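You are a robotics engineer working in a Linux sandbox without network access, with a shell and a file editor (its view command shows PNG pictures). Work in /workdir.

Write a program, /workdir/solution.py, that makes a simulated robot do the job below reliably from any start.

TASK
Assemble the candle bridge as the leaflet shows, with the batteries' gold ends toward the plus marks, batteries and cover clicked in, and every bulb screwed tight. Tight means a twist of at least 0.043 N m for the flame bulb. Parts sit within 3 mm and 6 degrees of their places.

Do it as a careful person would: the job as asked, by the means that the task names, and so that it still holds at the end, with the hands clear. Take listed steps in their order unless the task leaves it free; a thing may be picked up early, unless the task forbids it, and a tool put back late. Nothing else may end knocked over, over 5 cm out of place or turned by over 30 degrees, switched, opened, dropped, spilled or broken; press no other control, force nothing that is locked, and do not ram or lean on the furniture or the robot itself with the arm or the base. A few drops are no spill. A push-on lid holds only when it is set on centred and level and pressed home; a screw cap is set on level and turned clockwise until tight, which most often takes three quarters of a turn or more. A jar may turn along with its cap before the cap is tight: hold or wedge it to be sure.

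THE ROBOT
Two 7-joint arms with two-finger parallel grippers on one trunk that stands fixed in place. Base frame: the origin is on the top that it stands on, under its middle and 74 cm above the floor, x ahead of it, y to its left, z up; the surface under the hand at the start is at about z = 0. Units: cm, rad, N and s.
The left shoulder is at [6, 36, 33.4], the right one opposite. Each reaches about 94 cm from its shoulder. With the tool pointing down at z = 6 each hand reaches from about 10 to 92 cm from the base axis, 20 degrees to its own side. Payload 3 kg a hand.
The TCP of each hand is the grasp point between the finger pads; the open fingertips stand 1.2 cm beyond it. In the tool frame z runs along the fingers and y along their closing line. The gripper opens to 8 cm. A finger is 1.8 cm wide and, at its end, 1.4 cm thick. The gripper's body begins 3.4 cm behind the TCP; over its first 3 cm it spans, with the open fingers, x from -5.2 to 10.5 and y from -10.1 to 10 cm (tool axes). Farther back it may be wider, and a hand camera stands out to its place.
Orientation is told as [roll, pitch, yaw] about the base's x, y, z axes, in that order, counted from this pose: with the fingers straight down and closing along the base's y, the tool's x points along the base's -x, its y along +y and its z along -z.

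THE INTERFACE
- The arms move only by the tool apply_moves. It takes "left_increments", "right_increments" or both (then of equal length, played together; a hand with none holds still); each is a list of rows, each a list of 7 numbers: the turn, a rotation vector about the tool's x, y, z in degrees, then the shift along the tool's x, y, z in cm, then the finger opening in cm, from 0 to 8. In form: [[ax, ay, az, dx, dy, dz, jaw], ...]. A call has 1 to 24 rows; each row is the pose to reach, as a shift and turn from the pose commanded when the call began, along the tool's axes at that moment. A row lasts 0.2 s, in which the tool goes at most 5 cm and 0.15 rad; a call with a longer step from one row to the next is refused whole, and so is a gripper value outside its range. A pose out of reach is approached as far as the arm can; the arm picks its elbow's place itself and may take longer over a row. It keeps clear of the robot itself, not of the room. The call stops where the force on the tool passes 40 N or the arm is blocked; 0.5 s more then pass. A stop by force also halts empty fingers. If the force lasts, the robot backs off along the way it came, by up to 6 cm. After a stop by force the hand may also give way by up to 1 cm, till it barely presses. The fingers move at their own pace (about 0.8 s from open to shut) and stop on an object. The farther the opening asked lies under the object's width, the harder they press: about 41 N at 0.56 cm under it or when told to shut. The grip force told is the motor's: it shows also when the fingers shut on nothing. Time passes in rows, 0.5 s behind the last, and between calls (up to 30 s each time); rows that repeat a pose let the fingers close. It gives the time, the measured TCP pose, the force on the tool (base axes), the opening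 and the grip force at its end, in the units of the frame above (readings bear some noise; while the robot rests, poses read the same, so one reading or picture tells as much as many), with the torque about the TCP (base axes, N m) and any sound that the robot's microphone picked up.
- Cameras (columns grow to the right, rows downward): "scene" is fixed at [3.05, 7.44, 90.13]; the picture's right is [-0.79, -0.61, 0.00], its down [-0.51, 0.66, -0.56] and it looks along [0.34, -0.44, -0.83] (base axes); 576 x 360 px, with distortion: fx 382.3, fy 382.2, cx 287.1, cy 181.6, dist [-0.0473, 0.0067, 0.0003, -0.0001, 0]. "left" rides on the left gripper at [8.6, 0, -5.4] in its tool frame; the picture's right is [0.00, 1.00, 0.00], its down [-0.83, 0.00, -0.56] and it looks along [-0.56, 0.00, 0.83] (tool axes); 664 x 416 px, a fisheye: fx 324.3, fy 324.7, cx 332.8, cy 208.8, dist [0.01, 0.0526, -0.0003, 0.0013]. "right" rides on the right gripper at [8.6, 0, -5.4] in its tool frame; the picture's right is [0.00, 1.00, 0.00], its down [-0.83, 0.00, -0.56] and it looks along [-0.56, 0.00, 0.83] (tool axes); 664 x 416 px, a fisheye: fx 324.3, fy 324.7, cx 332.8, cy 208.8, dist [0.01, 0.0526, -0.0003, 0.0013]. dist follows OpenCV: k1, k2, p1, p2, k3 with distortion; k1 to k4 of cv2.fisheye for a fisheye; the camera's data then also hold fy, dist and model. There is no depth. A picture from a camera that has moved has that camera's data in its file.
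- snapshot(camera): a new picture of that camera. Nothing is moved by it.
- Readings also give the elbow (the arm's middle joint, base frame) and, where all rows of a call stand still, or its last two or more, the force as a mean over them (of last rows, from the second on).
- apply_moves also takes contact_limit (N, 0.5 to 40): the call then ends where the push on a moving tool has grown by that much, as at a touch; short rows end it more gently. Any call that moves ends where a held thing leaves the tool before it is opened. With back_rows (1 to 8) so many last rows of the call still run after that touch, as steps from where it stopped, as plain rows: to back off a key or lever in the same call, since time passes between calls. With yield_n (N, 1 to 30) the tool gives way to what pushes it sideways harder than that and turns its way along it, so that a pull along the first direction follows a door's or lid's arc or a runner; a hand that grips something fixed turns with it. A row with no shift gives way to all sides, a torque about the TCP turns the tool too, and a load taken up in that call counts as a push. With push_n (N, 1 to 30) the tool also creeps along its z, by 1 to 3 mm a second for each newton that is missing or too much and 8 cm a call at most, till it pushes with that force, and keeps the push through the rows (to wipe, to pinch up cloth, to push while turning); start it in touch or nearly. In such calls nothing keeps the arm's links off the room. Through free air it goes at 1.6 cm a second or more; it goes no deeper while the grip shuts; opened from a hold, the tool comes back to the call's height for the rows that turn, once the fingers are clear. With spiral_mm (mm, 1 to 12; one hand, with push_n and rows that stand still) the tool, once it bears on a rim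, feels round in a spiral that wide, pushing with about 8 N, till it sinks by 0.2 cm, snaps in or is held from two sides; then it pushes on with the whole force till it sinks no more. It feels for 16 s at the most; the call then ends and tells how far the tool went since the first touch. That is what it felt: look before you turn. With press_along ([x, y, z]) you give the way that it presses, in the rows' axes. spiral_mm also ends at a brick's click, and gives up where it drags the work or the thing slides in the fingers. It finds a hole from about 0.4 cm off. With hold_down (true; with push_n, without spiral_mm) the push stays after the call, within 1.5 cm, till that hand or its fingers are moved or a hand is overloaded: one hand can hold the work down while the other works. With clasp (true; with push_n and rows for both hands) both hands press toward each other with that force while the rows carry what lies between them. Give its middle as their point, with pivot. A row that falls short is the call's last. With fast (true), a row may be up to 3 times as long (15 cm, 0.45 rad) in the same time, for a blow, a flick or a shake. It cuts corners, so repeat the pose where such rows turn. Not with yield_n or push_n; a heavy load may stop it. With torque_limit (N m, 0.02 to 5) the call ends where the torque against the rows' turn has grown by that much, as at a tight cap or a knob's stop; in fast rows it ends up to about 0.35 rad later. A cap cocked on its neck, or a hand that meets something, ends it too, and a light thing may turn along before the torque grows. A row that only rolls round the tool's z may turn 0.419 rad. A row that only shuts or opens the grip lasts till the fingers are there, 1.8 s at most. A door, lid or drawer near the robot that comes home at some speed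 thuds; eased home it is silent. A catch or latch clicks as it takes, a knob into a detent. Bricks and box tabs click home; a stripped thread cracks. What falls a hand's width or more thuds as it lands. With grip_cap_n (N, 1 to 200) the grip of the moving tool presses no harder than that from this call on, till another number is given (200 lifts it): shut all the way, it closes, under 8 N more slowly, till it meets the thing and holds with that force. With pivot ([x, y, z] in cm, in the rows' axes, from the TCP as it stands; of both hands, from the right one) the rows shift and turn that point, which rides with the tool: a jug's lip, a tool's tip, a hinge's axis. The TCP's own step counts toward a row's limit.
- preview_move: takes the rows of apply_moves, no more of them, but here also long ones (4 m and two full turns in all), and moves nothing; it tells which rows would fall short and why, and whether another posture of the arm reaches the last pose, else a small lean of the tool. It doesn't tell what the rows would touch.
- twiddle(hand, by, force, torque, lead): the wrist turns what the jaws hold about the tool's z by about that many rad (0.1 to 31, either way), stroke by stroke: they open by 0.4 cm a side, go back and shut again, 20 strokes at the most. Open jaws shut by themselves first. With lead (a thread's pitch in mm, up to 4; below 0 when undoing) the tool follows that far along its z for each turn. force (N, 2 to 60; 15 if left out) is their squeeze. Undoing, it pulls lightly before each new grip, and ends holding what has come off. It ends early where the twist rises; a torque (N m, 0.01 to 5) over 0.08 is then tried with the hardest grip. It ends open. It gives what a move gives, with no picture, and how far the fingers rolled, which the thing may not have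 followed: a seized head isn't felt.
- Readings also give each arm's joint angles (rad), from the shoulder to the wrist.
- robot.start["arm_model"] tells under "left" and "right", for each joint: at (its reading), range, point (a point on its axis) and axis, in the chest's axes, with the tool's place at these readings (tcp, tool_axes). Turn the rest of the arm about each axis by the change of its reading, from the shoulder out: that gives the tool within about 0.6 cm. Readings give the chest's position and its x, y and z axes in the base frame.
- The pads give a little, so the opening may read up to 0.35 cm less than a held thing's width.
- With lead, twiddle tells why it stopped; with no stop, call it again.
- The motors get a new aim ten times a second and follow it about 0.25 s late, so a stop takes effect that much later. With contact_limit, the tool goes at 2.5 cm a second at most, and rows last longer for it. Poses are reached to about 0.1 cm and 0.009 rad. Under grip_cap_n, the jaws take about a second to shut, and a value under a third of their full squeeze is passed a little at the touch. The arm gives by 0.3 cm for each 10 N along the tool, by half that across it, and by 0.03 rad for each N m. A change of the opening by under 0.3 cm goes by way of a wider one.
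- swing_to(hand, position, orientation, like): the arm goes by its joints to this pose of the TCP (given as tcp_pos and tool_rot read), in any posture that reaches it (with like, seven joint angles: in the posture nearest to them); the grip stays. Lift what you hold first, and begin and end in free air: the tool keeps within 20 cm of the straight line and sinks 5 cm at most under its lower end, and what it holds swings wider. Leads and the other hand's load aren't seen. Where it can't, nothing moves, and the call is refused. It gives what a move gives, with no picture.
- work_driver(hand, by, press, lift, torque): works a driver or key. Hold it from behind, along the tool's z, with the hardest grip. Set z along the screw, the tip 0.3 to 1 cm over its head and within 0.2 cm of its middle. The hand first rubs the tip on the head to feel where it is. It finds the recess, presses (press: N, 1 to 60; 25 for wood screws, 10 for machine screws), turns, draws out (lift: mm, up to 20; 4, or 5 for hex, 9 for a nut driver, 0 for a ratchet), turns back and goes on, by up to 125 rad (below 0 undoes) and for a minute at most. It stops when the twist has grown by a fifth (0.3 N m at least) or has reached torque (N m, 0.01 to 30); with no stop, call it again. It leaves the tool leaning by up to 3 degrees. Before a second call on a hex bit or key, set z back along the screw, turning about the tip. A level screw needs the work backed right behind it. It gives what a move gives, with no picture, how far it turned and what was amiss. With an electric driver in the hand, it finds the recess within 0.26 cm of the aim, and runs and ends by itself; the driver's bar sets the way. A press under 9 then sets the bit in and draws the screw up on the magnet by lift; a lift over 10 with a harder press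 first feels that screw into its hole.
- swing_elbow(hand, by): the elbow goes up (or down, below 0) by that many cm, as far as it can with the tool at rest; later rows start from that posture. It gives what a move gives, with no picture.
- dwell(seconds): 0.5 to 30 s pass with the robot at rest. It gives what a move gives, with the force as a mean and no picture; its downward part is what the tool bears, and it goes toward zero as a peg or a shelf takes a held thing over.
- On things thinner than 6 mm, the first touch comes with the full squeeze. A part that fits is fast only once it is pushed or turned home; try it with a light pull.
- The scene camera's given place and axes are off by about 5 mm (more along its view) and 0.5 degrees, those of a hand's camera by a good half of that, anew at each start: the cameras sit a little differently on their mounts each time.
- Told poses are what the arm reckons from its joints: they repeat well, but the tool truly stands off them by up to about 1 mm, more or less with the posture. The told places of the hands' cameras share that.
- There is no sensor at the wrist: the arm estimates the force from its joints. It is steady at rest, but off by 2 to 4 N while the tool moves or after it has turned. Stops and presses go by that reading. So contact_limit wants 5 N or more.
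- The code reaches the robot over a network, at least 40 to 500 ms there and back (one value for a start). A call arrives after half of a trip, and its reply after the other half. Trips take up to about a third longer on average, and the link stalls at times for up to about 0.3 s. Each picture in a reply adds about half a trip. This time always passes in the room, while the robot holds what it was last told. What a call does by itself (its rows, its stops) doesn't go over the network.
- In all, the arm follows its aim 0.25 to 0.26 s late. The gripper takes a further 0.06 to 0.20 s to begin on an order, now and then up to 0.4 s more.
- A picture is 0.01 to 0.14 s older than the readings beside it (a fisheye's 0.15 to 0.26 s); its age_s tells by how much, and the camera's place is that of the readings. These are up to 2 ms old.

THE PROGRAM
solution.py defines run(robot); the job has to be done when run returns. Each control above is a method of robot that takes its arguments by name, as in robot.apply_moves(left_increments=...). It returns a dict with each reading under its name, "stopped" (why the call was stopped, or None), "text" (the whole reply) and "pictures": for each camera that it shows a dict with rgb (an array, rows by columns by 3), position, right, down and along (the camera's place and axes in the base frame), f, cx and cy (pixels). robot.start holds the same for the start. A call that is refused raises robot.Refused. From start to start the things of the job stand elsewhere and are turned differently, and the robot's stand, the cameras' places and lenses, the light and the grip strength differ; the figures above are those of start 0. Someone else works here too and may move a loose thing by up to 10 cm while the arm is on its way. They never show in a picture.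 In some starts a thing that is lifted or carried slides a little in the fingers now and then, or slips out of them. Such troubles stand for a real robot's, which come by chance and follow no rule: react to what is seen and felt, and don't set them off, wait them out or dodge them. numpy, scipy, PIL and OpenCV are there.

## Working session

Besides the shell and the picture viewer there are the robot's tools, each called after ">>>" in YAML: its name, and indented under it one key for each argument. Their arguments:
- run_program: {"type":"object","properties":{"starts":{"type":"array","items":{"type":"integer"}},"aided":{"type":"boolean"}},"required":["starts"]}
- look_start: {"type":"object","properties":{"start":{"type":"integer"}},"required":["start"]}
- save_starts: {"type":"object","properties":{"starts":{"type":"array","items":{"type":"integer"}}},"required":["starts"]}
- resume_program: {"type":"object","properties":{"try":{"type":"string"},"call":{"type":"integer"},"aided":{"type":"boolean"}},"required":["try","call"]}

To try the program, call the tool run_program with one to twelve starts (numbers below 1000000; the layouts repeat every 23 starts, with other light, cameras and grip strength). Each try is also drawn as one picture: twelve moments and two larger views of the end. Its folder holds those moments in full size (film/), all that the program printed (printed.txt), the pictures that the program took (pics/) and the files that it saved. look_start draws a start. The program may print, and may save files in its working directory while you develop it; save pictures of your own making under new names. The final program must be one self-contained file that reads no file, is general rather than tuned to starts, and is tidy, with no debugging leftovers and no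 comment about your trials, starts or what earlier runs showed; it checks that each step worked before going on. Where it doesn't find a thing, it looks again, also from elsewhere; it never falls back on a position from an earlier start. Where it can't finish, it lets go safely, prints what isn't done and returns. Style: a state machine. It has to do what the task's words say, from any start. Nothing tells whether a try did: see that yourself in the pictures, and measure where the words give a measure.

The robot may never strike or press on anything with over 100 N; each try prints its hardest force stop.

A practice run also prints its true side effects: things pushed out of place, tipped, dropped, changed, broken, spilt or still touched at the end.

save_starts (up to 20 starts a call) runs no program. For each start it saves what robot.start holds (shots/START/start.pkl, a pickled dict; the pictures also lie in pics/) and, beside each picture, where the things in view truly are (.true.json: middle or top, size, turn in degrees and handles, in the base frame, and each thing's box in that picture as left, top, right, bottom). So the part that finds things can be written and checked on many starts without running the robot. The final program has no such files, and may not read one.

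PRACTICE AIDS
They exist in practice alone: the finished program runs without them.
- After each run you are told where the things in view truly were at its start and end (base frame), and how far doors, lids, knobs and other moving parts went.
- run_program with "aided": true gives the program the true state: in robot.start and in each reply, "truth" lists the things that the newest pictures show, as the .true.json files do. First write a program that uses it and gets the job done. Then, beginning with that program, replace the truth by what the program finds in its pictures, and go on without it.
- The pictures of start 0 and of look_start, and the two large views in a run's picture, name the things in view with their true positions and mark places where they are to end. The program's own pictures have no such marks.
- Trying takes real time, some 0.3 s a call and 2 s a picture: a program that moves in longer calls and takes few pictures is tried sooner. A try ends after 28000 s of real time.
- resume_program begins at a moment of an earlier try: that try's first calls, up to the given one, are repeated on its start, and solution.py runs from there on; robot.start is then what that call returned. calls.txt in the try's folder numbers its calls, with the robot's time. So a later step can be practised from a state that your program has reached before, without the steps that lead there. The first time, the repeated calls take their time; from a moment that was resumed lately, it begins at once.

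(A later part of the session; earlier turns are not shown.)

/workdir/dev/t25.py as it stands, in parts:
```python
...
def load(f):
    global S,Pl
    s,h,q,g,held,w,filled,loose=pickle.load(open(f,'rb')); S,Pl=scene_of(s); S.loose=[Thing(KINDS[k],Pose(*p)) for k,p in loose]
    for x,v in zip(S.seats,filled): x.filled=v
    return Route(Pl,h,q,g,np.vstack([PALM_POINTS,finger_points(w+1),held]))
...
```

```bash
cd /workdir; head -150 runs/018_start20/dbg.txt | cut -c1-210
```

```text
SURVEY  cpu=0
 #1 swing r t=2 p=[49.38, -58.26, 36.82] r=[-0.02, 0.0, -0.5] F=[-0.5, 1.2, 0.6] o=8.01 g=0.1 
 #2 swing r t=4 p=[21.12, -74.95, 41.91] r=[0.0, -0.0, -1.0] F=[-2.9, 1.5, 0.9] o=8.01 g=0.0 
 #3 swing l t=8 p=[55.08, 43.51, 40.03] r=[-0.0, 0.3, 0.15] F=[0.6, 0.3, -4.1] o=8.01 g=0.2 
 #5 snap 0 
 #6 swing l t=13 p=[54.98, 17.53, 40.04] r=[-0.0, 0.3, -0.36] F=[1.1, 0.6, -0.9] o=8.01 g=0.0 
 #8 snap 1 
 #9 swing l t=16 p=[32.98, 16.59, 42.07] r=[0.0, 0.58, -0.62] F=[-0.4, -1.5, -1.2] o=8.01 g=0.1 
 #11 snap 2 
 #12 swing l t=19 p=[33.01, 41.63, 42.01] r=[0.0, 0.58, 0.2] F=[2.4, -0.1, -4.2] o=8.01 g=0.0 
 #14 snap 3 
 #15 swing l t=22 p=[20.9, 75.05, 42.02] r=[-0.0, 0.0, 1.0] F=[1.9, 0.5, -1.0] o=8.01 g=0.0 
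 #16 swing r t=25 p=[51.76, -52.97, 42.22] r=[-0.06, 0.16, -0.28] F=[-1.4, 0.5, -0.1] o=8.01 g=0.1 
 #17 swing r t=27 p=[55.06, -10.56, 39.99] r=[0.0, 0.3, 0.48] F=[-0.6, -0.1, -0.3] o=8.01 g=0.0 
 #19 snap 4 
 #20 swing r t=32 p=[55.0, -36.48, 40.05] r=[0.0, 0.3, -0.01] F=[-1.3, 0.1, 0.5] o=8.01 g=0.1 
 #22 snap 5 
 #23 swing r t=36 p=[32.97, -34.46, 42.03] r=[-0.0, 0.58, 0.05] F=[-2.0, -0.4, 0.6] o=8.01 g=0.1 
 #25 snap 6 
 #26 swing r t=39 p=[33.02, -9.45, 41.97] r=[0.0, 0.58, 0.7] F=[-1.7, -2.0, -1.4] o=8.01 g=0.1 
 #28 snap 7 
CHOOSE  cpu=12
   right cost=0.3 battery at [55.9, -36.5, 1.3] grip=1 seat
LOOK battery at -3 cm cpu=12
 #29 swing r t=56 p=[55.94, -36.45, 15.14] r=[0.0, -0.0, 2.02] F=[-1.4, 0.2, -1.5] o=8.01 g=0.0 
 #31 snap 8 
   battery ev=0.38 p=[56.03, -36.38, 1.29] ax=[0.9, 0.43, 0.0]  
 #32 apply r t=58 p=[56.04, -36.43, 9.12] r=[0.0, -0.0, 2.01] F=[-1.3, -0.6, -3.4] o=6.0 g=0.0 
 #34 snap 9 
   battery ev=0.28 p=[56.02, -36.39, 1.29] ax=[0.91, 0.42, 0.0]  
 #35 apply r t=61 p=[56.11, -36.44, 6.18] r=[-0.0, 0.0, 2.0] F=[-1.4, 0.6, -2.2] o=6.0 g=0.0 
PICK battery at -3 cm cpu=12
 #36 apply* r t=63 p=[55.9, -36.29, 2.08] r=[0.0, 0.0, 2.01] F=[0.9, -0.2, -0.6] o=6.0 g=0.1 
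 #37 apply r t=65 p=[55.9, -36.28, 2.08] r=[0.0, 0.0, 2.01] F=[1.0, -0.3, -0.3] o=4.95 g=26.0 
 #38 apply r t=66 p=[55.91, -36.35, 8.12] r=[0.0, 0.0, 2.01] F=[1.8, -0.3, -2.0] o=4.95 g=25.8 
 #40 snap 10 
   held d=[0.0, 0.04, -0.03] rot=[0.0, -0.0, 0.0] ev=0.13 
CARRY battery at -3 cm cpu=13
 #41 swing r t=73 p=[29.87, 2.93, 22.53] r=[-0.0, 0.0, -0.08] F=[0.4, 0.3, 2.0] o=4.95 g=25.5 
 #42 swing r t=74 p=[29.93, 2.91, 11.39] r=[-0.0, 0.0, -0.08] F=[-0.2, -0.8, 2.2] o=4.95 g=25.9 
ALIGN battery at -3 cm cpu=13
 #44 snap 11 
   held d=[0.02, 0.04, 0.0] rot=[0.0, -0.0, 0.0] ev=0.37 
   bridge ev=0.29 p=[33.29, -0.14, -0.01] ax=[0.0, 0.0, 1.0] err=[-0.01, -0.04, -0.01] tilt=0 yaw=-94.7/-95.0 
 #45 apply r t=76 p=[29.91, 2.97, 6.3] r=[-0.0, 0.0, -0.08] F=[0.4, -0.4, 1.6] o=4.95 g=25.6 
 #47 snap 12 
   held d=[0.04, 0.04, 0.02] rot=[0.0, -0.0, 0.0] ev=0.20 
   bridge ev=0.31 p=[33.29, -0.14, -0.0] ax=[0.0, 0.0, 1.0] err=[-0.01, -0.04, -0.0] tilt=0 yaw=-94.7/-95.0 
 #48 apply r t=79 p=[29.99, 2.84, 6.26] r=[-0.0, 0.0, -0.08] F=[0.0, 0.0, 1.6] o=4.95 g=25.9 
INSERT battery at -3 cm cpu=13
 #49 apply* r t=80 p=[30.02, 2.88, 5.4] r=[-0.0, 0.0, -0.08] F=[0.6, -0.2, -1.3] o=4.95 g=25.6 
RELEASE battery at -3 cm cpu=13
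 #50 apply r t=81 p=[30.02, 2.88, 5.39] r=[-0.0, 0.0, -0.08] F=[0.4, -0.3, -0.7] o=5.94 g=0.1 
 #51 apply r t=83 p=[29.95, 2.83, 12.3] r=[0.0, 0.0, -0.08] F=[0.3, 0.3, -2.1] o=5.94 g=0.0 
CHECK battery at -3 cm cpu=13
 #53 snap 13 
   bridge ev=0.28 p=[33.28, -0.12, -0.03] ax=[0.0, 0.0, 1.0] err=[-0.02, -0.02, -0.03] tilt=0 yaw=-94.6/-95.0 
   battery ev=0.49 p=[29.9, 3.04, 3.23] ax=[-0.07, -1.0, 0.04]  off=[-0.02, 0.08, 0.66]
PRESS battery at -3 cm cpu=13
 #54 swing r t=85 p=[29.88, 2.97, 14.5] r=[0.0, -0.0, -0.34] F=[-0.3, 0.2, -0.8] o=5.94 g=0.1 
 #55 swing r t=86 p=[29.93, 2.97, 10.53] r=[0.0, -0.0, -0.34] F=[-0.5, -0.5, 0.3] o=5.94 g=0.1 
 #56 apply r t=88 p=[29.94, 2.96, 10.55] r=[0.0, -0.0, -0.34] F=[-0.2, -0.2, 0.1] o=0.0 g=19.8 
 #57 apply r t=89 p=[29.94, 3.01, 7.61] r=[0.0, -0.0, -0.34] F=[-0.8, -0.3, -0.1] o=0.0 g=19.5 
 #58 apply* r t=92 p=[29.93, 2.93, 4.97] r=[-0.0, 0.0, -0.34] F=[-1.2, -2.7, 8.9] o=0.0 g=19.7 ['heard: snap']
 #59 apply r t=93 p=[29.85, 2.92, 7.22] r=[0.0, -0.0, -0.34] F=[0.5, 0.0, -0.4] o=0.0 g=19.6 
 #60 apply r t=94 p=[29.84, 2.94, 12.21] r=[0.0, -0.0, -0.34] F=[-0.2, 0.0, -0.9] o=6.03 g=0.1 
CHECK battery at -3 cm cpu=13
 #62 snap 14 
   bridge ev=0.29 p=[33.27, -0.09, 0.02] ax=[0.0, 0.0, 1.0] err=[-0.03, 0.01, 0.02] tilt=0 yaw=-94.6/-95.0 
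   battery ev=0.51 p=[29.86, 3.08, 2.52] ax=[-0.07, -1.0, 0.01]  off=[-0.05, 0.09, -0.1]
CHOOSE battery at -3 cm cpu=14
   left cost=3.0 battery at [46.3, -10.6, 1.3] grip=17 seat
LOOK battery at +3 cm cpu=14
 #63 swing r t=98 p=[29.88, 2.96, 29.97] r=[0.0, -0.0, -0.34] F=[0.0, 0.8, -1.1] o=6.03 g=0.0 
 #64 swing r t=100 p=[50.11, -39.8, 36.18] r=[-0.0, -0.01, -0.66] F=[-0.2, 0.9, -0.2] o=6.03 g=0.1 
 #65 swing r t=103 p=[21.08, -75.0, 42.02] r=[0.0, 0.0, -1.0] F=[0.3, 0.8, 1.5] o=6.03 g=0.1 
 #66 swing l t=106 p=[58.44, 45.03, 32.78] r=[0.0, 0.05, -1.34] F=[0.7, 0.9, 0.1] o=8.01 g=0.0 
 #67 swing l t=108 p=[46.04, -10.45, 18.8] r=[0.0, 0.0, 2.6] F=[-0.8, 0.9, 0.7] o=8.01 g=0.0 
 #68 swing l t=109 p=[46.09, -10.38, 15.05] r=[0.0, 0.0, 2.6] F=[-1.3, 0.1, 0.3] o=8.01 g=0.0 
 #70 snap 15 
   battery ev=0.39 p=[46.35, -10.5, 1.29] ax=[0.84, -0.55, 0.0]  
 #71 apply l t=112 p=[46.14, -10.41, 9.06] r=[-0.0, 0.0, 2.56] F=[-0.8, -0.2, 3.4] o=3.45 g=0.1 
 #73 snap 16 
   battery ev=0.42 p=[46.31, -10.52, 1.29] ax=[0.84, -0.55, 0.0]  
 #74 apply l t=114 p=[46.08, -10.41, 5.96] r=[0.0, -0.0, 2.56] F=[-0.8, -0.6, 0.8] o=3.45 g=0.0 
PICK battery at +3 cm cpu=14
 #75 apply* l t=116 p=[46.12, -10.41, 2.1] r=[0.0, -0.0, 2.56] F=[0.0, -0.6, 0.8] o=3.45 g=0.0 
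 #76 apply l t=118 p=[46.12, -10.41, 2.11] r=[0.0, -0.0, 2.56] F=[-0.2, -0.9, 1.0] o=2.49 g=25.8 
 #77 apply l t=119 p=[46.05, -10.31, 8.1] r=[0.0, 0.0, 2.56] F=[0.2, 0.2, -0.3] o=2.49 g=25.9 
 #79 snap 17 
   held d=[-0.01, 0.0, -0.04] rot=[0.0, 0.02, 0.0] ev=0.24 
CARRY battery at +3 cm cpu=14
 #80 swing l t=124 p=[36.69, -4.73, 30.04] r=[-0.35, -0.18, 2.03] F=[0.4, 0.2, -2.5] o=2.49 g=25.7 
 #81 swing l t=126 p=[29.15, -2.28, 11.16] r=[-0.52, 0.0, 1.49] F=[0.1, -0.9, -1.6] o=2.49 g=26.2 
ALIGN battery at +3 cm cpu=15
 #83 snap 18 
   held d=[0.0, 0.0, -0.04] rot=[0.0, 0.02, 0.0] ev=0.23 
   bridge ev=0.36 p=[33.16, -0.18, 0.0] ax=[0.0, 0.0, 1.0] err=[-0.14, -0.08, 0.0] tilt=0 yaw=-94.9/-95.0 
 #84 apply l t=129 p=[28.99, -2.37, 6.01] r=[-0.52, -0.02, 1.49] F=[2.6, -1.0, -1.2] o=2.49 g=26.1 
 #86 snap 19 
   held d=[0.01, 0.01, -0.04] rot=[0.0, 0.02, 0.0] ev=0.24 
   bridge ev=0.30 p=[33.16, -0.18, -0.0] ax=[0.0, 0.0, 1.0] err=[-0.14, -0.08, -0.0] tilt=0 yaw=-95.0/-95.0 
 #87 apply l t=131 p=[28.99, -2.39, 6.08] r=[-0.52, -0.02, 1.5] F=[3.4, -2.2, -1.7] o=2.49 g=25.8 
INSERT battery at +3 cm cpu=15
 #88 apply* l t=133 p=[29.0, -2.42, 5.07] r=[-0.52, -0.01, 1.5] F=[-1.4, 1.4, 0.7] o=2.49 g=26.0 
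RELEASE battery at +3 cm cpu=15
 #89 apply l t=134 p=[28.99, -2.42, 5.07] r=[-0.52, -0.01, 1.5] F=[-1.8, 0.9, 0.5] o=3.48 g=0.1 
 #90 apply l t=135 p=[28.94, -2.39, 12.04] r=[-0.52, -0.01, 1.49] F=[-2.4, 2.0, -0.4] o=3.48 g=0.0 
CHECK battery at +3 cm cpu=15
 #92 snap 20 
   bridge ev=0.25 p=[33.13, -0.2, -0.03] ax=[0.0, 0.0, 1.0] err=[-0.17, -0.1, -0.03] tilt=0 yaw=-94.9/-95.0 
   battery ev=0.37 p=[29.34, -2.64, 3.39] ax=[-0.14, -0.99, 0.01]  off=[0.03, 0.04, 0.82]
PRESS battery at +3 cm cpu=15
 #93 swing l t=141 p=[27.18, 1.42, 29.99] r=[-0.21, 0.2, -2.46] F=[-2.5, 2.2, 2.0] o=3.48 g=0.0 
 #94 swing l t=144 p=[29.35, -2.68, 10.57] r=[0.0, 0.0, -0.08] F=[0.0, 4.0, 0.9] o=3.48 g=0.1 
 #95 apply l t=145 p=[29.34, -2.69, 10.57] r=[0.0, 0.0, -0.08] F=[-0.3, 3.9, 1.4] o=0.0 g=20.7 
 #96 apply l t=146 p=[29.26, -2.68, 7.5] r=[0.0, 0.0, -0.08] F=[-1.0, 1.8, -2.2] o=0.0 g=20.8 
 #97 apply* l t=150 p=[29.32, -2.7, 5.09] r=[0.0, 0.0, -0.08] F=[-4.5, 3.7, 11.0] o=0.0 g=19.9 ['heard: snap']
 #98 apply l t=151 p=[29.3, -2.64, 7.14] r=[0.0, 0.0, -0.09] F=[-1.2, 0.1, 2.2] o=0.0 g=20.2 
 #99 apply l t=152 p=[29.3, -2.62, 12.16] r=[0.0, 0.0, -0.09] F=[-0.7, 1.6, 1.7] o=6.0 g=0.1 
CHECK battery at +3 cm cpu=15
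 #101 snap 21 
   bridge ev=0.28 p=[33.27, -0.24, 0.07] ax=[0.0, 0.0, 1.0] err=[-0.03, -0.14, 0.07] tilt=0 yaw=-94.8/-95.0 
   battery ev=0.64 p=[29.35, -2.63, 2.67] ax=[-0.13, -0.99, -0.0]  off=[-0.1, 0.1, 0.0]
CHOOSE battery at +3 cm cpu=16
   left cost=1.8 cover at [30.4, -31.7, 1.6] grip=0 seat
LOOK cover at +0 cm cpu=16
 #102 swing l t=157 p=[30.56, -16.47, 31.85] r=[-0.0, 0.0, -2.28] F=[-2.9, 0.3, 1.7] o=6.0 g=0.0 
 #103 swing_to REFUSED swing_to was refused: it found no way there; nothing moved {'hand': 'left', 'position': [29.56138066072996, -28.674323996746207, 16.4], 'orientation': [0.0, 0.0, 1.838673410241588], 'like
  TROUBLE swing_to was refused: it found no way there; nothing moved
RECOVER cover at +0 cm cpu=16
 #105 apply l t=160 p=[30.57, -16.46, 31.84] r=[-0.0, 0.0, -2.28] F=[-3.1, 0.5, 1.7] o=7.02 g=0.1 
CHOOSE cover at +0 cm cpu=16
   left cost=1.8 cover at [30.4, -31.7, 1.6] grip=0 seat
LOOK cover at +0 cm cpu=16
 #106 swing_to REFUSED swing_to was refused: it found no way there; nothing moved {'hand': 'left', 'position': [31.202426619050193, -34.653200827947934, 16.4], 'orientation': [0.0, 0.0, -1.3029192433482055], 'l
  TROUBLE swing_to was refused: it found no way there; nothing moved
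RECOVER cover at +0 cm cpu=16
 #108 apply l t=162 p=[30.57, -16.46, 31.84] r=[-0.0, 0.0, -2.28] F=[-3.0, 0.3, 2.2] o=8.01 g=0.1 
CHOOSE cover at +0 cm cpu=16
   left cost=1.7 cover at [30.4, -31.7, 1.6] grip=1 seat
LOOK cover at +0 cm cpu=16
 #109 swing_to REFUSED swing_to was refused: it found no way there; nothing moved {'hand': 'left', 'position': [29.56138066072996, -28.674323996746207, 16.4], 'orientation': [0.0, 0.0, -1.3029192433482055], 'li
  TROUBLE swing_to was refused: it found no way there; nothing moved
RECOVER cover at +0 cm cpu=16
 #111 apply l t=165 p=[30.56, -16.46, 31.84] r=[-0.0, 0.0, -2.28] F=[-2.8, 0.2, 2.4] o=8.01 g=0.0 
CHOOSE cover at +0 cm cpu=16
   left cost=1.7 cover at [30.4, -31.7, 1.6] grip=1 seat
LOOK cover at +0 cm cpu=17
 #112 swing_to REFUSED swing_to was refused: it found no way there; nothing moved {'hand': 'left', 'position': [31.202426619050193, -34.653200827947934, 16.4], 'orientation': [0.0, 0.0, 1.8386734102415876], 'li
```

```bash
cd /workdir && sed -n 150,200p runs/018_start20/dbg.txt | cut -c1-250; echo ------; grep -v "^ #.*\(apply\|swing\) [lr] .* $" runs/018_start2/dbg.txt | grep -v "snap [0-9]* $" | cut -c1-200 | head -170 | tail -140
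```

```text
 #112 swing_to REFUSED swing_to was refused: it found no way there; nothing moved {'hand': 'left', 'position': [31.202426619050193, -34.653200827947934, 16.4], 'orientation': [0.0, 0.0, 1.8386734102415876], 'like': [1.145753341815214, 0.8255491784064
  TROUBLE swing_to was refused: it found no way there; nothing moved
RECOVER cover at +0 cm cpu=17
 #114 apply l t=167 p=[30.56, -16.46, 31.84] r=[-0.0, 0.0, -2.28] F=[-2.7, 0.2, 2.6] o=8.01 g=0.0 
CHOOSE cover at +0 cm cpu=17
   right cost=3.1 cover at [30.4, -31.7, 1.6] grip=0 seat
LOOK cover at +0 cm cpu=17
 #115 swing l t=170 p=[56.13, 37.7, 38.14] r=[0.04, 0.03, -0.63] F=[-1.8, 1.4, 1.4] o=8.01 g=0.0 
 #116 swing l t=173 p=[20.9, 74.99, 42.01] r=[-0.0, -0.0, 1.0] F=[0.9, 0.0, 0.1] o=8.01 g=0.1 
 #117 swing r t=175 p=[52.46, -61.51, 26.95] r=[0.6, -0.38, -1.05] F=[-0.2, 1.5, 0.8] o=6.03 g=0.0 
 #118 swing r t=178 p=[31.27, -34.62, 13.44] r=[0.0, -0.0, -1.3] F=[-0.1, -0.1, 1.3] o=6.03 g=0.2 
 #120 snap 22 
   cover ev=0.86 p=[30.45, -31.54, 1.55] ax=[0.0, 0.0, 1.0]  
 #121 apply r t=181 p=[31.19, -34.57, 10.38] r=[0.0, 0.0, -1.3] F=[0.1, 0.3, 1.6] o=5.01 g=0.0 
 #123 snap 23 
   cover ev=0.82 p=[30.45, -31.54, 1.55] ax=[0.0, -0.0, 1.0]  
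 #124 apply r t=183 p=[31.21, -34.52, 7.32] r=[-0.0, 0.0, -1.31] F=[0.1, 0.8, 0.8] o=5.01 g=0.1 
PICK cover at +0 cm cpu=17
 #125 apply* r t=186 p=[31.31, -34.55, 3.47] r=[0.0, 0.0, -1.31] F=[-0.3, -0.5, 1.4] o=5.01 g=0.0 
 #126 apply r t=187 p=[31.3, -34.54, 3.49] r=[0.0, 0.0, -1.31] F=[-0.6, -1.1, 2.0] o=3.99 g=25.7 
 #127 apply r t=188 p=[31.26, -34.51, 9.47] r=[0.0, 0.0, -1.3] F=[-1.1, 0.0, 0.2] o=3.99 g=26.4 
 #129 snap 24 
   held d=[-0.02, -0.01, 0.08] rot=[0.0, -0.0, 0.0] ev=0.72 
CARRY cover at +0 cm cpu=18
 #130 swing r t=191 p=[31.24, -34.5, 12.93] r=[0.0, 0.0, -1.3] F=[-0.5, -0.4, -0.4] o=3.99 g=26.1 
 #131 swing_to REFUSED swing_to was refused: it found no way there; nothing moved {'hand': 'right', 'position': [48.4150887492331, -9.862691046550697, 19.42426912534315], 'orientation': [0.4538346301575218, -0.34916393049366934, 0.10001172664488853],
  TROUBLE swing_to was refused: it found no way there; nothing moved
RECOVER cover at +0 cm cpu=18
 #133 apply r t=193 p=[31.26, -34.51, 14.96] r=[0.0, 0.0, -1.3] F=[-0.1, -0.2, 0.7] o=3.99 g=26.2 
CHOOSE cover at +0 cm cpu=18
CARRY cover at +0 cm cpu=18
 #134 swing_to REFUSED swing_to was refused: it found no way there; nothing moved {'hand': 'right', 'position': [47.10558265893705, -14.666626418750575, 18.584154380224078], 'orientation': [-0.4195038916662567, -0.2734230402735074, 1.6721342960037697
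  TROUBLE swing_to was refused: it found no way there; nothing moved
RECOVER cover at +0 cm cpu=18
 #136 apply r t=196 p=[31.27, -34.5, 16.45] r=[0.0, 0.0, -1.3] F=[-0.8, -0.5, -0.2] o=3.99 g=25.9 ['right hand out of reach, approached as far as the arm can: row 1 (row 1: joint 5, 6 at its end (1 is at the sh']
  TROUBLE a pose is out of reach
RECOVER cover at +0 cm cpu=18
 #138 apply r t=198 p=[31.26, -34.53, 16.52] r=[0.01, 0.0, -1.3] F=[-0.9, -0.3, 0.2] o=3.99 g=26.3 ['right hand out of reach, approached as far as the arm can: row 1 (row 1: joint 5, 6 at its end (1 is at the sh']
  TROUBLE a pose is out of reach
RECOVER cover at +0 cm cpu=18
 #140 apply r t=199 p=[31.27, -34.49, 16.61] r=[0.01, 0.0, -1.3] F=[-0.6, -1.0, -0.2] o=3.99 g=25.8 ['right hand out of reach, approached as far as the arm can: row 1 (row 1: joint 5, 6 at its end (1 is at the sh']
  TROUBLE a pose is out of reach
RECOVER cover at +0 cm cpu=18
 #142 apply r t=201 p=[31.27, -34.5, 16.61] r=[0.01, 0.0, -1.3] F=[0.0, -0.9, 0.2] o=3.99 g=25.7 ['right hand out of reach, approached as far as the arm can: row 1 (row 1: joint 5, 6 at its end (1 is at the sh']
  TROUBLE a pose is out of reach
RECOVER cover at +0 cm cpu=18
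 #144 apply r t=203 p=[31.28, -34.53, 16.68] r=[0.01, 0.0, -1.3] F=[-0.2, -1.2, 0.0] o=3.99 g=26.2 ['right hand out of reach, approached as far as the arm can: row 1 (row 1: joint 5, 6 at its end (1 is at the sh']
  TROUBLE a pose is out of reach
RECOVER cover at +0 cm cpu=18
 #146 apply r t=205 p=[31.26, -34.53, 16.81] r=[0.01, 0.0, -1.3] F=[-0.2, -1.1, -0.1] o=3.99 g=25.9 ['right hand out of reach, approached as far as the arm can: row 1 (row 1: joint 5, 6 at its end (1 is at the sh']
  TROUBLE a pose is out of reach
------
   battery ev=0.50 p=[49.7, 1.61, 1.29] ax=[0.42, -0.91, 0.0]  
PICK battery at +3 cm cpu=14
 #76 apply* l t=126 p=[49.66, 1.65, 2.15] r=[-0.0, 0.0, 0.43] F=[-0.5, 0.3, 0.2] o=6.0 g=0.1 
   held d=[-0.05, 0.05, 0.03] rot=[0.0, 0.0, 0.0] ev=0.39 
CARRY battery at +3 cm cpu=14
ALIGN battery at +3 cm cpu=14
   held d=[-0.05, 0.05, 0.02] rot=[0.0, 0.0, 0.0] ev=0.38 
   bridge ev=0.32 p=[32.28, 1.18, -0.02] ax=[0.0, 0.0, 1.0] err=[-0.02, -0.02, -0.02] tilt=0 yaw=-86.9/-87.0 
   held d=[-0.05, 0.05, 0.05] rot=[0.0, -0.0, 0.0] ev=0.34 
   bridge ev=0.32 p=[32.31, 1.2, -0.0] ax=[0.0, 0.0, 1.0] err=[0.01, -0.0, -0.0] tilt=0 yaw=-86.9/-87.0 
INSERT battery at +3 cm cpu=14
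 #89 apply* l t=142 p=[28.77, -1.88, 5.33] r=[0.01, 0.0, 0.05] F=[0.8, -0.4, 0.3] o=4.96 g=21.1 
RELEASE battery at +3 cm cpu=14
CHECK battery at +3 cm cpu=14
   bridge ev=0.28 p=[32.3, 1.23, -0.01] ax=[0.0, 0.0, 1.0] err=[-0.0, 0.03, -0.01] tilt=0 yaw=-87.0/-87.0 
   battery ev=0.62 p=[28.79, -1.7, 3.34] ax=[0.06, -1.0, 0.02]  off=[-0.06, 0.05, 0.75]
PRESS battery at +3 cm cpu=14
 #98 apply* l t=156 p=[28.9, -1.73, 4.99] r=[-0.0, -0.0, 0.31] F=[-0.4, 3.6, 7.4] o=0.0 g=16.3 ['heard: snap']
CHECK battery at +3 cm cpu=15
   bridge ev=0.32 p=[32.29, 1.19, -0.02] ax=[0.0, 0.0, 1.0] err=[-0.01, -0.01, -0.02] tilt=0 yaw=-86.9/-87.0 
   battery ev=0.64 p=[28.77, -1.75, 2.51] ax=[0.06, -1.0, 0.01]  off=[-0.07, 0.05, -0.07]
CHOOSE battery at +3 cm cpu=15
   left cost=1.8 cover at [28.0, -36.8, 1.6] grip=0 seat
LOOK cover at +0 cm cpu=15
 #103 swing_to REFUSED swing_to was refused: it found no way there; nothing moved {'hand': 'left', 'position': [30.785512164447223, -38.05432305358473, 10.4], 'orientation': [0.0, 0.0, -0.430074880884
  TROUBLE swing_to was refused: it found no way there; nothing moved
RECOVER cover at +0 cm cpu=15
CHOOSE cover at +0 cm cpu=15
   left cost=1.7 cover at [28.0, -36.8, 1.6] grip=1 seat
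LOOK cover at +0 cm cpu=15
 #107 swing_to REFUSED swing_to was refused: it found no way there; nothing moved {'hand': 'left', 'position': [30.785512164447223, -38.05432305358473, 16.4], 'orientation': [0.0, 0.0, 2.7115177727051
  TROUBLE swing_to was refused: it found no way there; nothing moved
RECOVER cover at +0 cm cpu=15
CHOOSE cover at +0 cm cpu=15
   left cost=3.3 cover at [28.0, -36.8, 1.6] grip=14 seat
LOOK cover at +0 cm cpu=16
 #111 swing_to REFUSED swing_to was refused: it found no way there; nothing moved {'hand': 'left', 'position': [31.20245102986712, -37.145388522112654, 16.4], 'orientation': [0.0, 0.0, -0.430074880884
  TROUBLE swing_to was refused: it found no way there; nothing moved
RECOVER cover at +0 cm cpu=16
CHOOSE cover at +0 cm cpu=16
   left cost=3.2 cover at [28.0, -36.8, 1.6] grip=17 seat
LOOK cover at +0 cm cpu=17
 #114 swing_to REFUSED swing_to was refused: it found no way there; nothing moved {'hand': 'left', 'position': [31.20245102986712, -37.145388522112654, 16.4], 'orientation': [0.0, 0.0, 2.7115177727051
  TROUBLE swing_to was refused: it found no way there; nothing moved
RECOVER cover at +0 cm cpu=17
CHOOSE cover at +0 cm cpu=17
   left cost=3.4 cover at [28.0, -36.8, 1.6] grip=15 seat
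LOOK cover at +0 cm cpu=17
 #117 swing_to REFUSED swing_to was refused: it found no way there; nothing moved {'hand': 'left', 'position': [30.368573299027325, -38.96325758505681, 7.4], 'orientation': [0.0, 0.0, -0.4300748808846
  TROUBLE swing_to was refused: it found no way there; nothing moved
RECOVER cover at +0 cm cpu=17
CHOOSE cover at +0 cm cpu=17
   left cost=3.3 cover at [28.0, -36.8, 1.6] grip=16 seat
LOOK cover at +0 cm cpu=18
 #120 swing_to REFUSED swing_to was refused: it found no way there; nothing moved {'hand': 'left', 'position': [30.368573299027325, -38.96325758505681, 7.4], 'orientation': [0.0, 0.0, 2.71151777270511
  TROUBLE swing_to was refused: it found no way there; nothing moved
RECOVER cover at +0 cm cpu=18
CHOOSE cover at +0 cm cpu=18
   right cost=3.7 cover at [28.0, -36.8, 1.6] grip=0 seat
LOOK cover at +0 cm cpu=18
   cover ev=0.01 p=[27.89, -36.97, 1.55] ax=[-0.0, 0.0, 1.0]  
CHOOSE cover at +0 cm cpu=19
SURVEY cover at +0 cm cpu=19
   bridge ev=0.35 p=[32.2, 1.17, 0.06] ax=[0.0, 0.0, 1.0] err=[-0.1, -0.03, 0.06] tilt=0 yaw=-86.9/-87.0 
CHOOSE cover at +0 cm cpu=27
   left cost=1.8 cover at [35.3, -38.2, 1.5] grip=0 seat
LOOK cover at +0 cm cpu=27
 #162 swing_to REFUSED swing_to was refused: it found no way there; nothing moved {'hand': 'left', 'position': [32.56235487984519, -36.736275222488516, 16.399999999999995], 'orientation': [0.0, 0.0, 2
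  TROUBLE swing_to was refused: it found no way there; nothing moved
RECOVER cover at +0 cm cpu=27
CHOOSE cover at +0 cm cpu=27
   left cost=1.7 cover at [35.3, -38.2, 1.5] grip=1 seat
LOOK cover at +0 cm cpu=27
 #165 swing_to REFUSED swing_to was refused: it found no way there; nothing moved {'hand': 'left', 'position': [32.56235487984519, -36.736275222488516, 16.399999999999995], 'orientation': [0.0, 0.0, -
  TROUBLE swing_to was refused: it found no way there; nothing moved
RECOVER cover at +0 cm cpu=27
CHOOSE cover at +0 cm cpu=27
   right cost=2.3 cover at [35.3, -38.2, 1.5] grip=0 seat
LOOK cover at +0 cm cpu=28
   cover ev=0.78 p=[35.36, -38.12, 1.55] ax=[-0.0, 0.0, 1.0]  
   cover ev=0.87 p=[35.34, -38.09, 1.55] ax=[0.0, 0.0, 1.0]  
PICK cover at +0 cm cpu=28
 #178 apply* r t=279 p=[38.1, -39.53, 3.35] r=[0.0, -0.0, -0.48] F=[0.8, 0.5, 1.0] o=5.03 g=0.0 
   held d=[0.01, 0.01, -0.06] rot=[0.0, 0.0, 0.0] ev=0.75 
CARRY cover at +0 cm cpu=28
ALIGN cover at +0 cm cpu=28
   held d=[0.01, 0.01, -0.04] rot=[0.0, -0.0, 0.0] ev=0.69 
   bridge ev=0.00 p=[32.26, 1.18, 0.03] ax=[0.0, 0.0, 1.0] err=[-0.04, -0.02, 0.03] tilt=0 yaw=-87.1/-87.0 
   bridge ev=0.01 p=[42.89, -1.34, 0.03] ax=[0.0, 0.0, 1.0] err=[10.59, -2.54, 0.03] tilt=0 yaw=-26.2/-87.0 
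   bridge ev=0.02 p=[38.86, -1.91, -0.01] ax=[0.0, 0.0, 1.0] err=[6.56, -3.11, -0.01] tilt=0 yaw=-64.7/-87.0 
   bridge ev=0.00 p=[36.19, 3.19, 0.03] ax=[0.0, 0.0, 1.0] err=[3.89, 1.99, 0.03] tilt=0 yaw=-45.4/-87.0 
  TROUBLE the bridge is not to be seen at its place
RECOVER cover at +0 cm cpu=29
CHOOSE cover at +0 cm cpu=29
SURVEY cover at +0 cm cpu=29
   bridge ev=0.33 p=[32.2, 1.15, 0.02] ax=[0.0, 0.0, 1.0] err=[-0.1, -0.05, 0.02] tilt=0 yaw=-87.0/-87.0 
CHOOSE cover at +0 cm cpu=35
CARRY cover at +0 cm cpu=35
ALIGN cover at +0 cm cpu=35
   held d=[-0.0, 0.0, -0.05] rot=[0.0, 0.0, 0.0] ev=0.69 
   bridge ev=0.00 p=[32.25, 1.17, 0.07] ax=[0.0, 0.0, 1.0] err=[-0.05, -0.03, 0.07] tilt=0 yaw=-87.1/-87.0 
   bridge ev=0.01 p=[36.72, 2.82, -0.01] ax=[0.0, 0.0, 1.0] err=[4.42, 1.62, -0.01] tilt=0 yaw=67.4/-87.0 
   bridge ev=0.01 p=[41.98, -1.5, -0.03] ax=[0.0, 0.0, 1.0] err=[9.68, -2.7, -0.03] tilt=0 yaw=-30.9/-87.0 
   bridge ev=0.01 p=[36.79, -0.92, -0.07] ax=[0.0, 0.0, 1.0] err=[4.49, -2.12, -0.07] tilt=0 yaw=-85.4/-87.0 
  TROUBLE the bridge is not to be seen at its place
RECOVER cover at +0 cm cpu=35
CHOOSE cover at +0 cm cpu=35
SURVEY cover at +0 cm cpu=35
   bridge ev=0.34 p=[32.23, 1.16, 0.05] ax=[0.0, 0.0, 1.0] err=[-0.07, -0.04, 0.05] tilt=0 yaw=-87.0/-87.0 
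CHOOSE cover at +0 cm cpu=42
CARRY cover at +0 cm cpu=42
ALIGN cover at +0 cm cpu=43
   held d=[-0.01, 0.02, -0.34] rot=[0.0, 0.0, 0.0] ev=0.09 
   bridge ev=0.00 p=[31.91, 1.18, -0.02] ax=[0.0, 0.0, 1.0] err=[0.11, -0.02, -0.02] tilt=0 yaw=-87.5/-88.0 
   bridge ev=0.00 p=[35.13, 1.39, -0.02] ax=[0.0, 0.0, 1.0] err=[3.33, 0.19, -0.02] tilt=0 yaw=-47.1/-88.0 
   bridge ev=0.00 p=[36.78, 0.2, -0.01] ax=[0.0, 0.0, 1.0] err=[4.98, -1.0, -0.01] tilt=0 yaw=-92.9/-88.0 
   bridge ev=0.00 p=[34.95, -1.27, 0.03] ax=[0.0, 0.0, 1.0] err=[3.15, -2.47, 0.03] tilt=0 yaw=-42.2/-88.0 
  TROUBLE the bridge is not to be seen at its place
RECOVER cover at +0 cm cpu=43
CHOOSE cover at +0 cm cpu=43
SURVEY cover at +0 cm cpu=43
   bridge ev=0.01 p=[31.87, 0.46, 0.02] ax=[0.0, 0.0, 1.0] err=[-3.03, -0.04, 0.02] tilt=0 yaw=-88.0/-89.0 
   bridge ev=0.34 p=[34.81, 0.48, 0.01] ax=[0.0, 0.0, 1.0] err=[-0.09, -0.02, 0.01] tilt=0 yaw=-89.1/-89.0 
CHOOSE cover at +0 cm cpu=50
CARRY cover at +0 cm cpu=50
ALIGN cover at +0 cm cpu=50
   held d=[-0.01, -0.04, 0.06] rot=[0.0, -0.05, 0.0] ev=0.16 
   bridge ev=0.00 p=[34.89, 0.51, 0.05] ax=[0.0, 0.0, 1.0] err=[-0.01, 0.01, 0.05] tilt=0 yaw=-89.3/-89.0 
   bridge ev=0.01 p=[45.3, -2.24, 0.0] ax=[0.0, 0.0, 1.0] err=[10.4, -2.74, 0.0] tilt=0 yaw=-31.1/-89.0 
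   bridge ev=0.01 p=[44.04, -3.65, 0.01] ax=[0.0, 0.0, 1.0] err=[9.14, -4.15, 0.01] tilt=0 yaw=-35.8/-89.0 
   bridge ev=0.01 p=[48.25, 3.67, 0.0] ax=[0.0, 0.0, 1.0] err=[13.35, 3.17, 0.0] tilt=0 yaw=-147.8/-89.0 
  TROUBLE the bridge is not to be seen at its place
RECOVER cover at +0 cm cpu=51
CHOOSE cover at +0 cm cpu=51
SURVEY cover at +0 cm cpu=51
   bridge ev=0.34 p=[34.82, 0.48, 0.02] ax=[0.0, 0.0, 1.0] err=[-0.08, -0.02, 0.02] tilt=0 yaw=-89.1/-89.0 
CHOOSE cover at +0 cm cpu=57
CARRY cover at +0 cm cpu=57
 #329 swing r t=538 p=[32.1, -2.34, 12.69] r=[0.03, 0.0, -1.6] F=[-4.8, 2.7, 2.7] o=4.04 g=20.8 ['stopped (right hand): the force on the tool passed its limit at 40 N (the readings are from after the 
  TROUBLE stopped (right hand): the force on the tool passed its limit at 40 N (the readings are from after the stop); the commanded pose is now the measured one
```

```bash
cd /workdir && awk '/^PICK cover/{f=1} f' runs/018_start2/dbg.txt | grep -v "snap\|bridge ev=0.0[1-9]" | cut -c1-130 | awk '/^SURVEY/{s=1;n=0} /^CHOOSE/{s=0} {if(!s||n++<4)print}' | head -90
```

```text
PICK cover at +0 cm cpu=28
 #178 apply* r t=279 p=[38.1, -39.53, 3.35] r=[0.0, -0.0, -0.48] F=[0.8, 0.5, 1.0] o=5.03 g=0.0 
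 #179 apply r t=282 p=[38.14, -39.59, 3.35] r=[-0.01, -0.0, -0.48] F=[0.1, 0.8, 0.1] o=3.99 g=21.1 
 #180 apply r t=284 p=[38.05, -39.62, 9.43] r=[-0.01, -0.0, -0.47] F=[-0.5, 3.2, 0.0] o=3.99 g=21.2 
   held d=[0.01, 0.01, -0.06] rot=[0.0, 0.0, 0.0] ev=0.75 
CARRY cover at +0 cm cpu=28
 #183 swing r t=287 p=[42.35, -18.09, 16.78] r=[-0.01, 0.0, 0.57] F=[0.3, 0.3, -1.8] o=3.99 g=21.1 
 #184 swing r t=289 p=[28.34, 4.08, 26.79] r=[-0.0, 0.0, 1.62] F=[0.6, 2.5, 3.3] o=3.99 g=21.2 
 #185 swing r t=290 p=[28.41, 4.05, 13.74] r=[-0.0, 0.0, 1.62] F=[-1.4, 0.5, 3.0] o=3.99 g=20.9 
ALIGN cover at +0 cm cpu=28
   held d=[0.01, 0.01, -0.04] rot=[0.0, -0.0, 0.0] ev=0.69 
   bridge ev=0.00 p=[32.26, 1.18, 0.03] ax=[0.0, 0.0, 1.0] err=[-0.04, -0.02, 0.03] tilt=0 yaw=-87.1/-87.0 
   bridge ev=0.00 p=[36.19, 3.19, 0.03] ax=[0.0, 0.0, 1.0] err=[3.89, 1.99, 0.03] tilt=0 yaw=-45.4/-87.0 
  TROUBLE the bridge is not to be seen at its place
RECOVER cover at +0 cm cpu=29
 #189 apply r t=295 p=[28.42, 3.98, 21.76] r=[-0.0, 0.0, 1.62] F=[-1.4, -0.1, 0.0] o=3.99 g=20.9 
CHOOSE cover at +0 cm cpu=29
SURVEY cover at +0 cm cpu=29
 #190 swing r t=298 p=[44.32, -6.69, 40.44] r=[-0.02, -0.02, 0.96] F=[-1.1, 1.8, 1.1] o=3.99 g=21.1 
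 #191 swing r t=300 p=[52.02, -17.24, 39.99] r=[-0.0, 0.3, 0.39] F=[-0.9, -0.1, 0.4] o=3.99 g=21.2 
 #194 swing r t=304 p=[49.95, -30.53, 51.93] r=[0.07, 0.07, 0.15] F=[1.2, 1.3, 1.5] o=3.99 g=21.4 
CHOOSE cover at +0 cm cpu=35
CARRY cover at +0 cm cpu=35
 #218 swing l t=344 p=[20.99, 75.01, 41.99] r=[-0.0, 0.0, 1.0] F=[0.8, -4.7, -0.9] o=8.0 g=0.0 
 #219 swing r t=347 p=[51.51, -38.94, 31.07] r=[-0.02, 0.0, 0.31] F=[-0.2, 0.2, 1.0] o=3.99 g=21.1 
 #220 swing r t=350 p=[28.38, 4.08, 19.95] r=[-0.0, 0.0, 1.63] F=[-1.4, 1.4, 2.6] o=3.99 g=20.8 
 #221 swing r t=351 p=[28.42, 4.04, 13.37] r=[-0.0, 0.0, 1.63] F=[1.0, 0.7, 3.6] o=3.99 g=20.5 
ALIGN cover at +0 cm cpu=35
   held d=[-0.0, 0.0, -0.05] rot=[0.0, 0.0, 0.0] ev=0.69 
   bridge ev=0.00 p=[32.25, 1.17, 0.07] ax=[0.0, 0.0, 1.0] err=[-0.05, -0.03, 0.07] tilt=0 yaw=-87.1/-87.0 
  TROUBLE the bridge is not to be seen at its place
RECOVER cover at +0 cm cpu=35
 #225 apply r t=356 p=[28.47, 4.01, 21.32] r=[-0.0, 0.0, 1.62] F=[-1.7, 3.1, 2.3] o=3.99 g=20.2 
CHOOSE cover at +0 cm cpu=35
SURVEY cover at +0 cm cpu=35
 #226 swing r t=358 p=[57.43, -13.59, 40.04] r=[-0.0, 0.3, 0.41] F=[-1.1, 0.6, 2.6] o=3.99 g=21.4 
 #229 swing r t=362 p=[57.34, -39.51, 40.04] r=[-0.0, 0.3, -0.07] F=[0.6, 1.3, -0.1] o=3.99 g=20.7 
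 #232 swing r t=366 p=[35.38, -37.54, 42.0] r=[0.0, 0.58, -0.05] F=[0.9, 0.0, 0.7] o=3.99 g=21.2 
CHOOSE cover at +0 cm cpu=42
CARRY cover at +0 cm cpu=42
 #252 swing l t=401 p=[20.98, 75.0, 41.98] r=[0.0, -0.0, 1.0] F=[1.2, -3.5, -3.4] o=8.0 g=0.0 
 #253 swing r t=404 p=[49.13, -43.36, 33.58] r=[0.04, 0.4, 1.79] F=[1.3, -0.5, 1.7] o=3.99 g=21.0 
 #254 swing r t=408 p=[32.91, -3.61, 21.92] r=[0.55, -0.21, -1.6] F=[1.1, 0.4, 1.8] o=3.99 g=21.4 
 #255 swing r t=410 p=[31.25, -1.91, 16.29] r=[0.26, -0.07, -1.39] F=[0.9, -0.4, 3.3] o=3.99 g=21.3 
 #256 swing r t=411 p=[31.03, -1.62, 12.21] r=[0.15, 0.01, -1.55] F=[-0.7, 3.1, 3.9] o=3.99 g=20.5 
 #257 swing r t=412 p=[31.86, -2.58, 11.22] r=[0.12, 0.02, -1.57] F=[0.5, 1.8, 3.0] o=3.99 g=21.5 
 #258 swing r t=413 p=[28.75, -2.14, 8.68] r=[0.0, 0.0, -1.52] F=[0.1, 0.0, 3.5] o=4.12 g=21.1 
ALIGN cover at +0 cm cpu=43
   held d=[-0.01, 0.02, -0.34] rot=[0.0, 0.0, 0.0] ev=0.09 
   bridge ev=0.00 p=[31.91, 1.18, -0.02] ax=[0.0, 0.0, 1.0] err=[0.11, -0.02, -0.02] tilt=0 yaw=-87.5/-88.0 
   bridge ev=0.00 p=[35.13, 1.39, -0.02] ax=[0.0, 0.0, 1.0] err=[3.33, 0.19, -0.02] tilt=0 yaw=-47.1/-88.0 
   bridge ev=0.00 p=[36.78, 0.2, -0.01] ax=[0.0, 0.0, 1.0] err=[4.98, -1.0, -0.01] tilt=0 yaw=-92.9/-88.0 
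   bridge ev=0.00 p=[34.95, -1.27, 0.03] ax=[0.0, 0.0, 1.0] err=[3.15, -2.47, 0.03] tilt=0 yaw=-42.2/-88.0 
  TROUBLE the bridge is not to be seen at its place
RECOVER cover at +0 cm cpu=43
 #262 apply r t=417 p=[28.82, -2.1, 10.72] r=[0.0, 0.0, -1.52] F=[-1.5, 0.9, 2.7] o=4.12 g=21.2 
CHOOSE cover at +0 cm cpu=43
SURVEY cover at +0 cm cpu=43
 #263 swing r t=420 p=[34.35, -6.12, 33.05] r=[0.94, 0.21, -2.28] F=[0.4, 0.8, 2.3] o=4.05 g=21.4 
 #264 swing r t=424 p=[54.52, -24.66, 39.97] r=[0.0, 0.3, 0.23] F=[-0.9, 1.2, 0.5] o=4.05 g=21.2 
 #267 swing r t=428 p=[54.54, -50.75, 39.88] r=[-0.0, 0.3, -0.3] F=[1.2, 1.4, -0.4] o=4.05 g=21.0 
CHOOSE cover at +0 cm cpu=50
CARRY cover at +0 cm cpu=50
 #291 swing l t=470 p=[37.34, 51.39, 41.18] r=[-0.02, 0.29, 0.34] F=[-1.3, -1.2, -1.1] o=8.0 g=0.0 
 #292 swing l t=472 p=[20.98, 75.05, 41.97] r=[0.0, 0.0, 1.0] F=[2.3, -5.2, -3.5] o=8.0 g=0.0 
 #293 swing r t=474 p=[51.89, -40.16, 31.16] r=[-0.02, 0.0, 0.3] F=[-0.3, -0.2, -0.1] o=4.04 g=21.4 
 #294 swing r t=478 p=[31.22, 3.55, 20.02] r=[-0.0, 0.0, 1.59] F=[-0.4, 1.2, 4.5] o=4.04 g=21.3 
 #295 swing r t=479 p=[31.26, 3.45, 13.36] r=[-0.0, 0.0, 1.59] F=[-1.1, -1.1, 3.8] o=4.04 g=20.8 
ALIGN cover at +0 cm cpu=50
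   held d=[-0.01, -0.04, 0.06] rot=[0.0, -0.05, 0.0] ev=0.16 
   bridge ev=0.00 p=[34.89, 0.51, 0.05] ax=[0.0, 0.0, 1.0] err=[-0.01, 0.01, 0.05] tilt=0 yaw=-89.3/-89.0 
  TROUBLE the bridge is not to be seen at its place
RECOVER cover at +0 cm cpu=51
 #299 apply r t=483 p=[31.16, 3.43, 21.41] r=[-0.0, 0.0, 1.59] F=[-0.1, 1.5, 3.2] o=4.04 g=21.3 
CHOOSE cover at +0 cm cpu=51
SURVEY cover at +0 cm cpu=51
 #300 swing r t=486 p=[53.44, -11.94, 39.98] r=[0.0, 0.3, 0.47] F=[0.2, 0.0, 1.2] o=4.04 g=21.2 
 #303 swing r t=490 p=[53.41, -37.91, 40.02] r=[0.0, 0.3, -0.04] F=[-0.4, -0.3, -0.8] o=4.04 g=20.6 
 #306 swing r t=494 p=[31.4, -35.95, 41.98] r=[0.0, 0.58, 0.0] F=[1.2, 0.0, 3.0] o=4.04 g=20.8 
CHOOSE cover at +0 cm cpu=57
CARRY cover at +0 cm cpu=57
 #326 swing l t=530 p=[21.02, 75.06, 41.98] r=[-0.0, 0.0, 1.0] F=[0.8, -3.7, -2.0] o=8.0 g=0.1 
 #327 swing r t=534 p=[49.18, -46.33, 29.04] r=[0.14, 0.27, 1.52] F=[1.8, 0.9, 1.6] o=4.02 g=20.4 
 #328 swing r t=536 p=[36.36, -5.32, 17.56] r=[0.24, -0.17, -2.2] F=[3.1, -4.3, 5.5] o=4.0 g=21.0 
 #329 swing r t=538 p=[32.1, -2.34, 12.69] r=[0.03, 0.0, -1.6] F=[-4.8, 2.7, 2.7] o=4.04 g=20.8 ['stopped (right hand): the force 
  TROUBLE stopped (right hand): the force on the tool passed its limit at 40 N (the readings are from after the stop); the command
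RECOVER cover at +0 cm cpu=57
 #331 apply r t=541 p=[32.15, -2.43, 14.78] r=[0.02, 0.0, -1.6] F=[-3.4, -0.8, 3.7] o=4.02 g=21.1 
CHOOSE cover at +0 cm cpu=57
CARRY cover at +0 cm cpu=57
```

```bash
cd /workdir && sed -n '100,104p;128,137p' runs/018_start20/calls.txt | cut -c1-300; grep "REFUSED" runs/018_start20/dbg.txt | python3 -c "
import sys,re,ast,numpy as np
for l in sys.stdin:
    d=ast.literal_eval(l[l.index('{'):]); print(l[:6],d['hand'],np.round(d['position'],1),np.round(d['orientation'],2),np.round(d['like'],2))"; ls runs/018_start20; python3 -c "
import pickle,numpy as np
d=pickle.load(open('/workdir/shots/20/start.pkl','rb')); print(d['arm_model']['right']['range'],d['arm_model']['left']['range'])"
```

```text
100 153.2 s dwell
101 153.3 s snapshot
102 157.4 s swing_to
103 158.6 s dwell
104 159.8 s apply_moves
128 193.1 s apply_moves
129 194.8 s dwell
130 195.7 s apply_moves
131 196.7 s dwell
132 197.5 s apply_moves
133 198.6 s dwell
134 199.4 s apply_moves
135 200.5 s dwell
136 201.3 s apply_moves
137 202.4 s dwell
 #103  left [ 29.6 -28.7  16.4] [0.   0.   1.84] [ 1.13  0.61  0.11  1.63 -0.08  0.9  -3.18]
 #106  left [ 31.2 -34.7  16.4] [ 0.   0.  -1.3] [ 1.2   0.82  0.04  1.27 -0.03  1.05 -0.06]
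 #109  left [ 29.6 -28.7  16.4] [ 0.   0.  -1.3] [ 1.18  0.61  0.04  1.63 -0.03  0.9  -0.06]
 #112  left [ 31.2 -34.7  16.4] [0.   0.   1.84] [ 1.15  0.83  0.12  1.26 -0.1   1.06 -3.17]
 #131  right [48.4 -9.9 19.4] [ 0.45 -0.35  0.1 ] [-0.15  0.02  0.77  2.55  1.3   0.23 -0.79]
 #134  right [ 47.1 -14.7  18.6] [-0.42 -0.27  1.67] [-0.64 -0.06  1.3   2.65  1.32  0.04 -2.25]
calls.txt
ck101.pkl
ck105.pkl
ck108.pkl
ck111.pkl
ck114.pkl
ck133.pkl
ck28.pkl
ck62.pkl
dbg.txt
film
film.png
looks.pkl
pics
printed.txt
solution.py
[[-2.86234, 2.86234], [-1.72788, 1.72788], [-2.86234, 2.86234], [0.10472, 3.03687], [-2.86234, 2.86234], [-0.57596, 3.12414], [-3.64774, 2.07694]] [[-2.86234, 2.86234], [-1.72788, 1.72788], [-2.86234, 2.86234], [0.10472, 3.03687], [-2.86234, 2.86234], [-0.57596, 3.12414], [-3.64774, 2.07694]]
```

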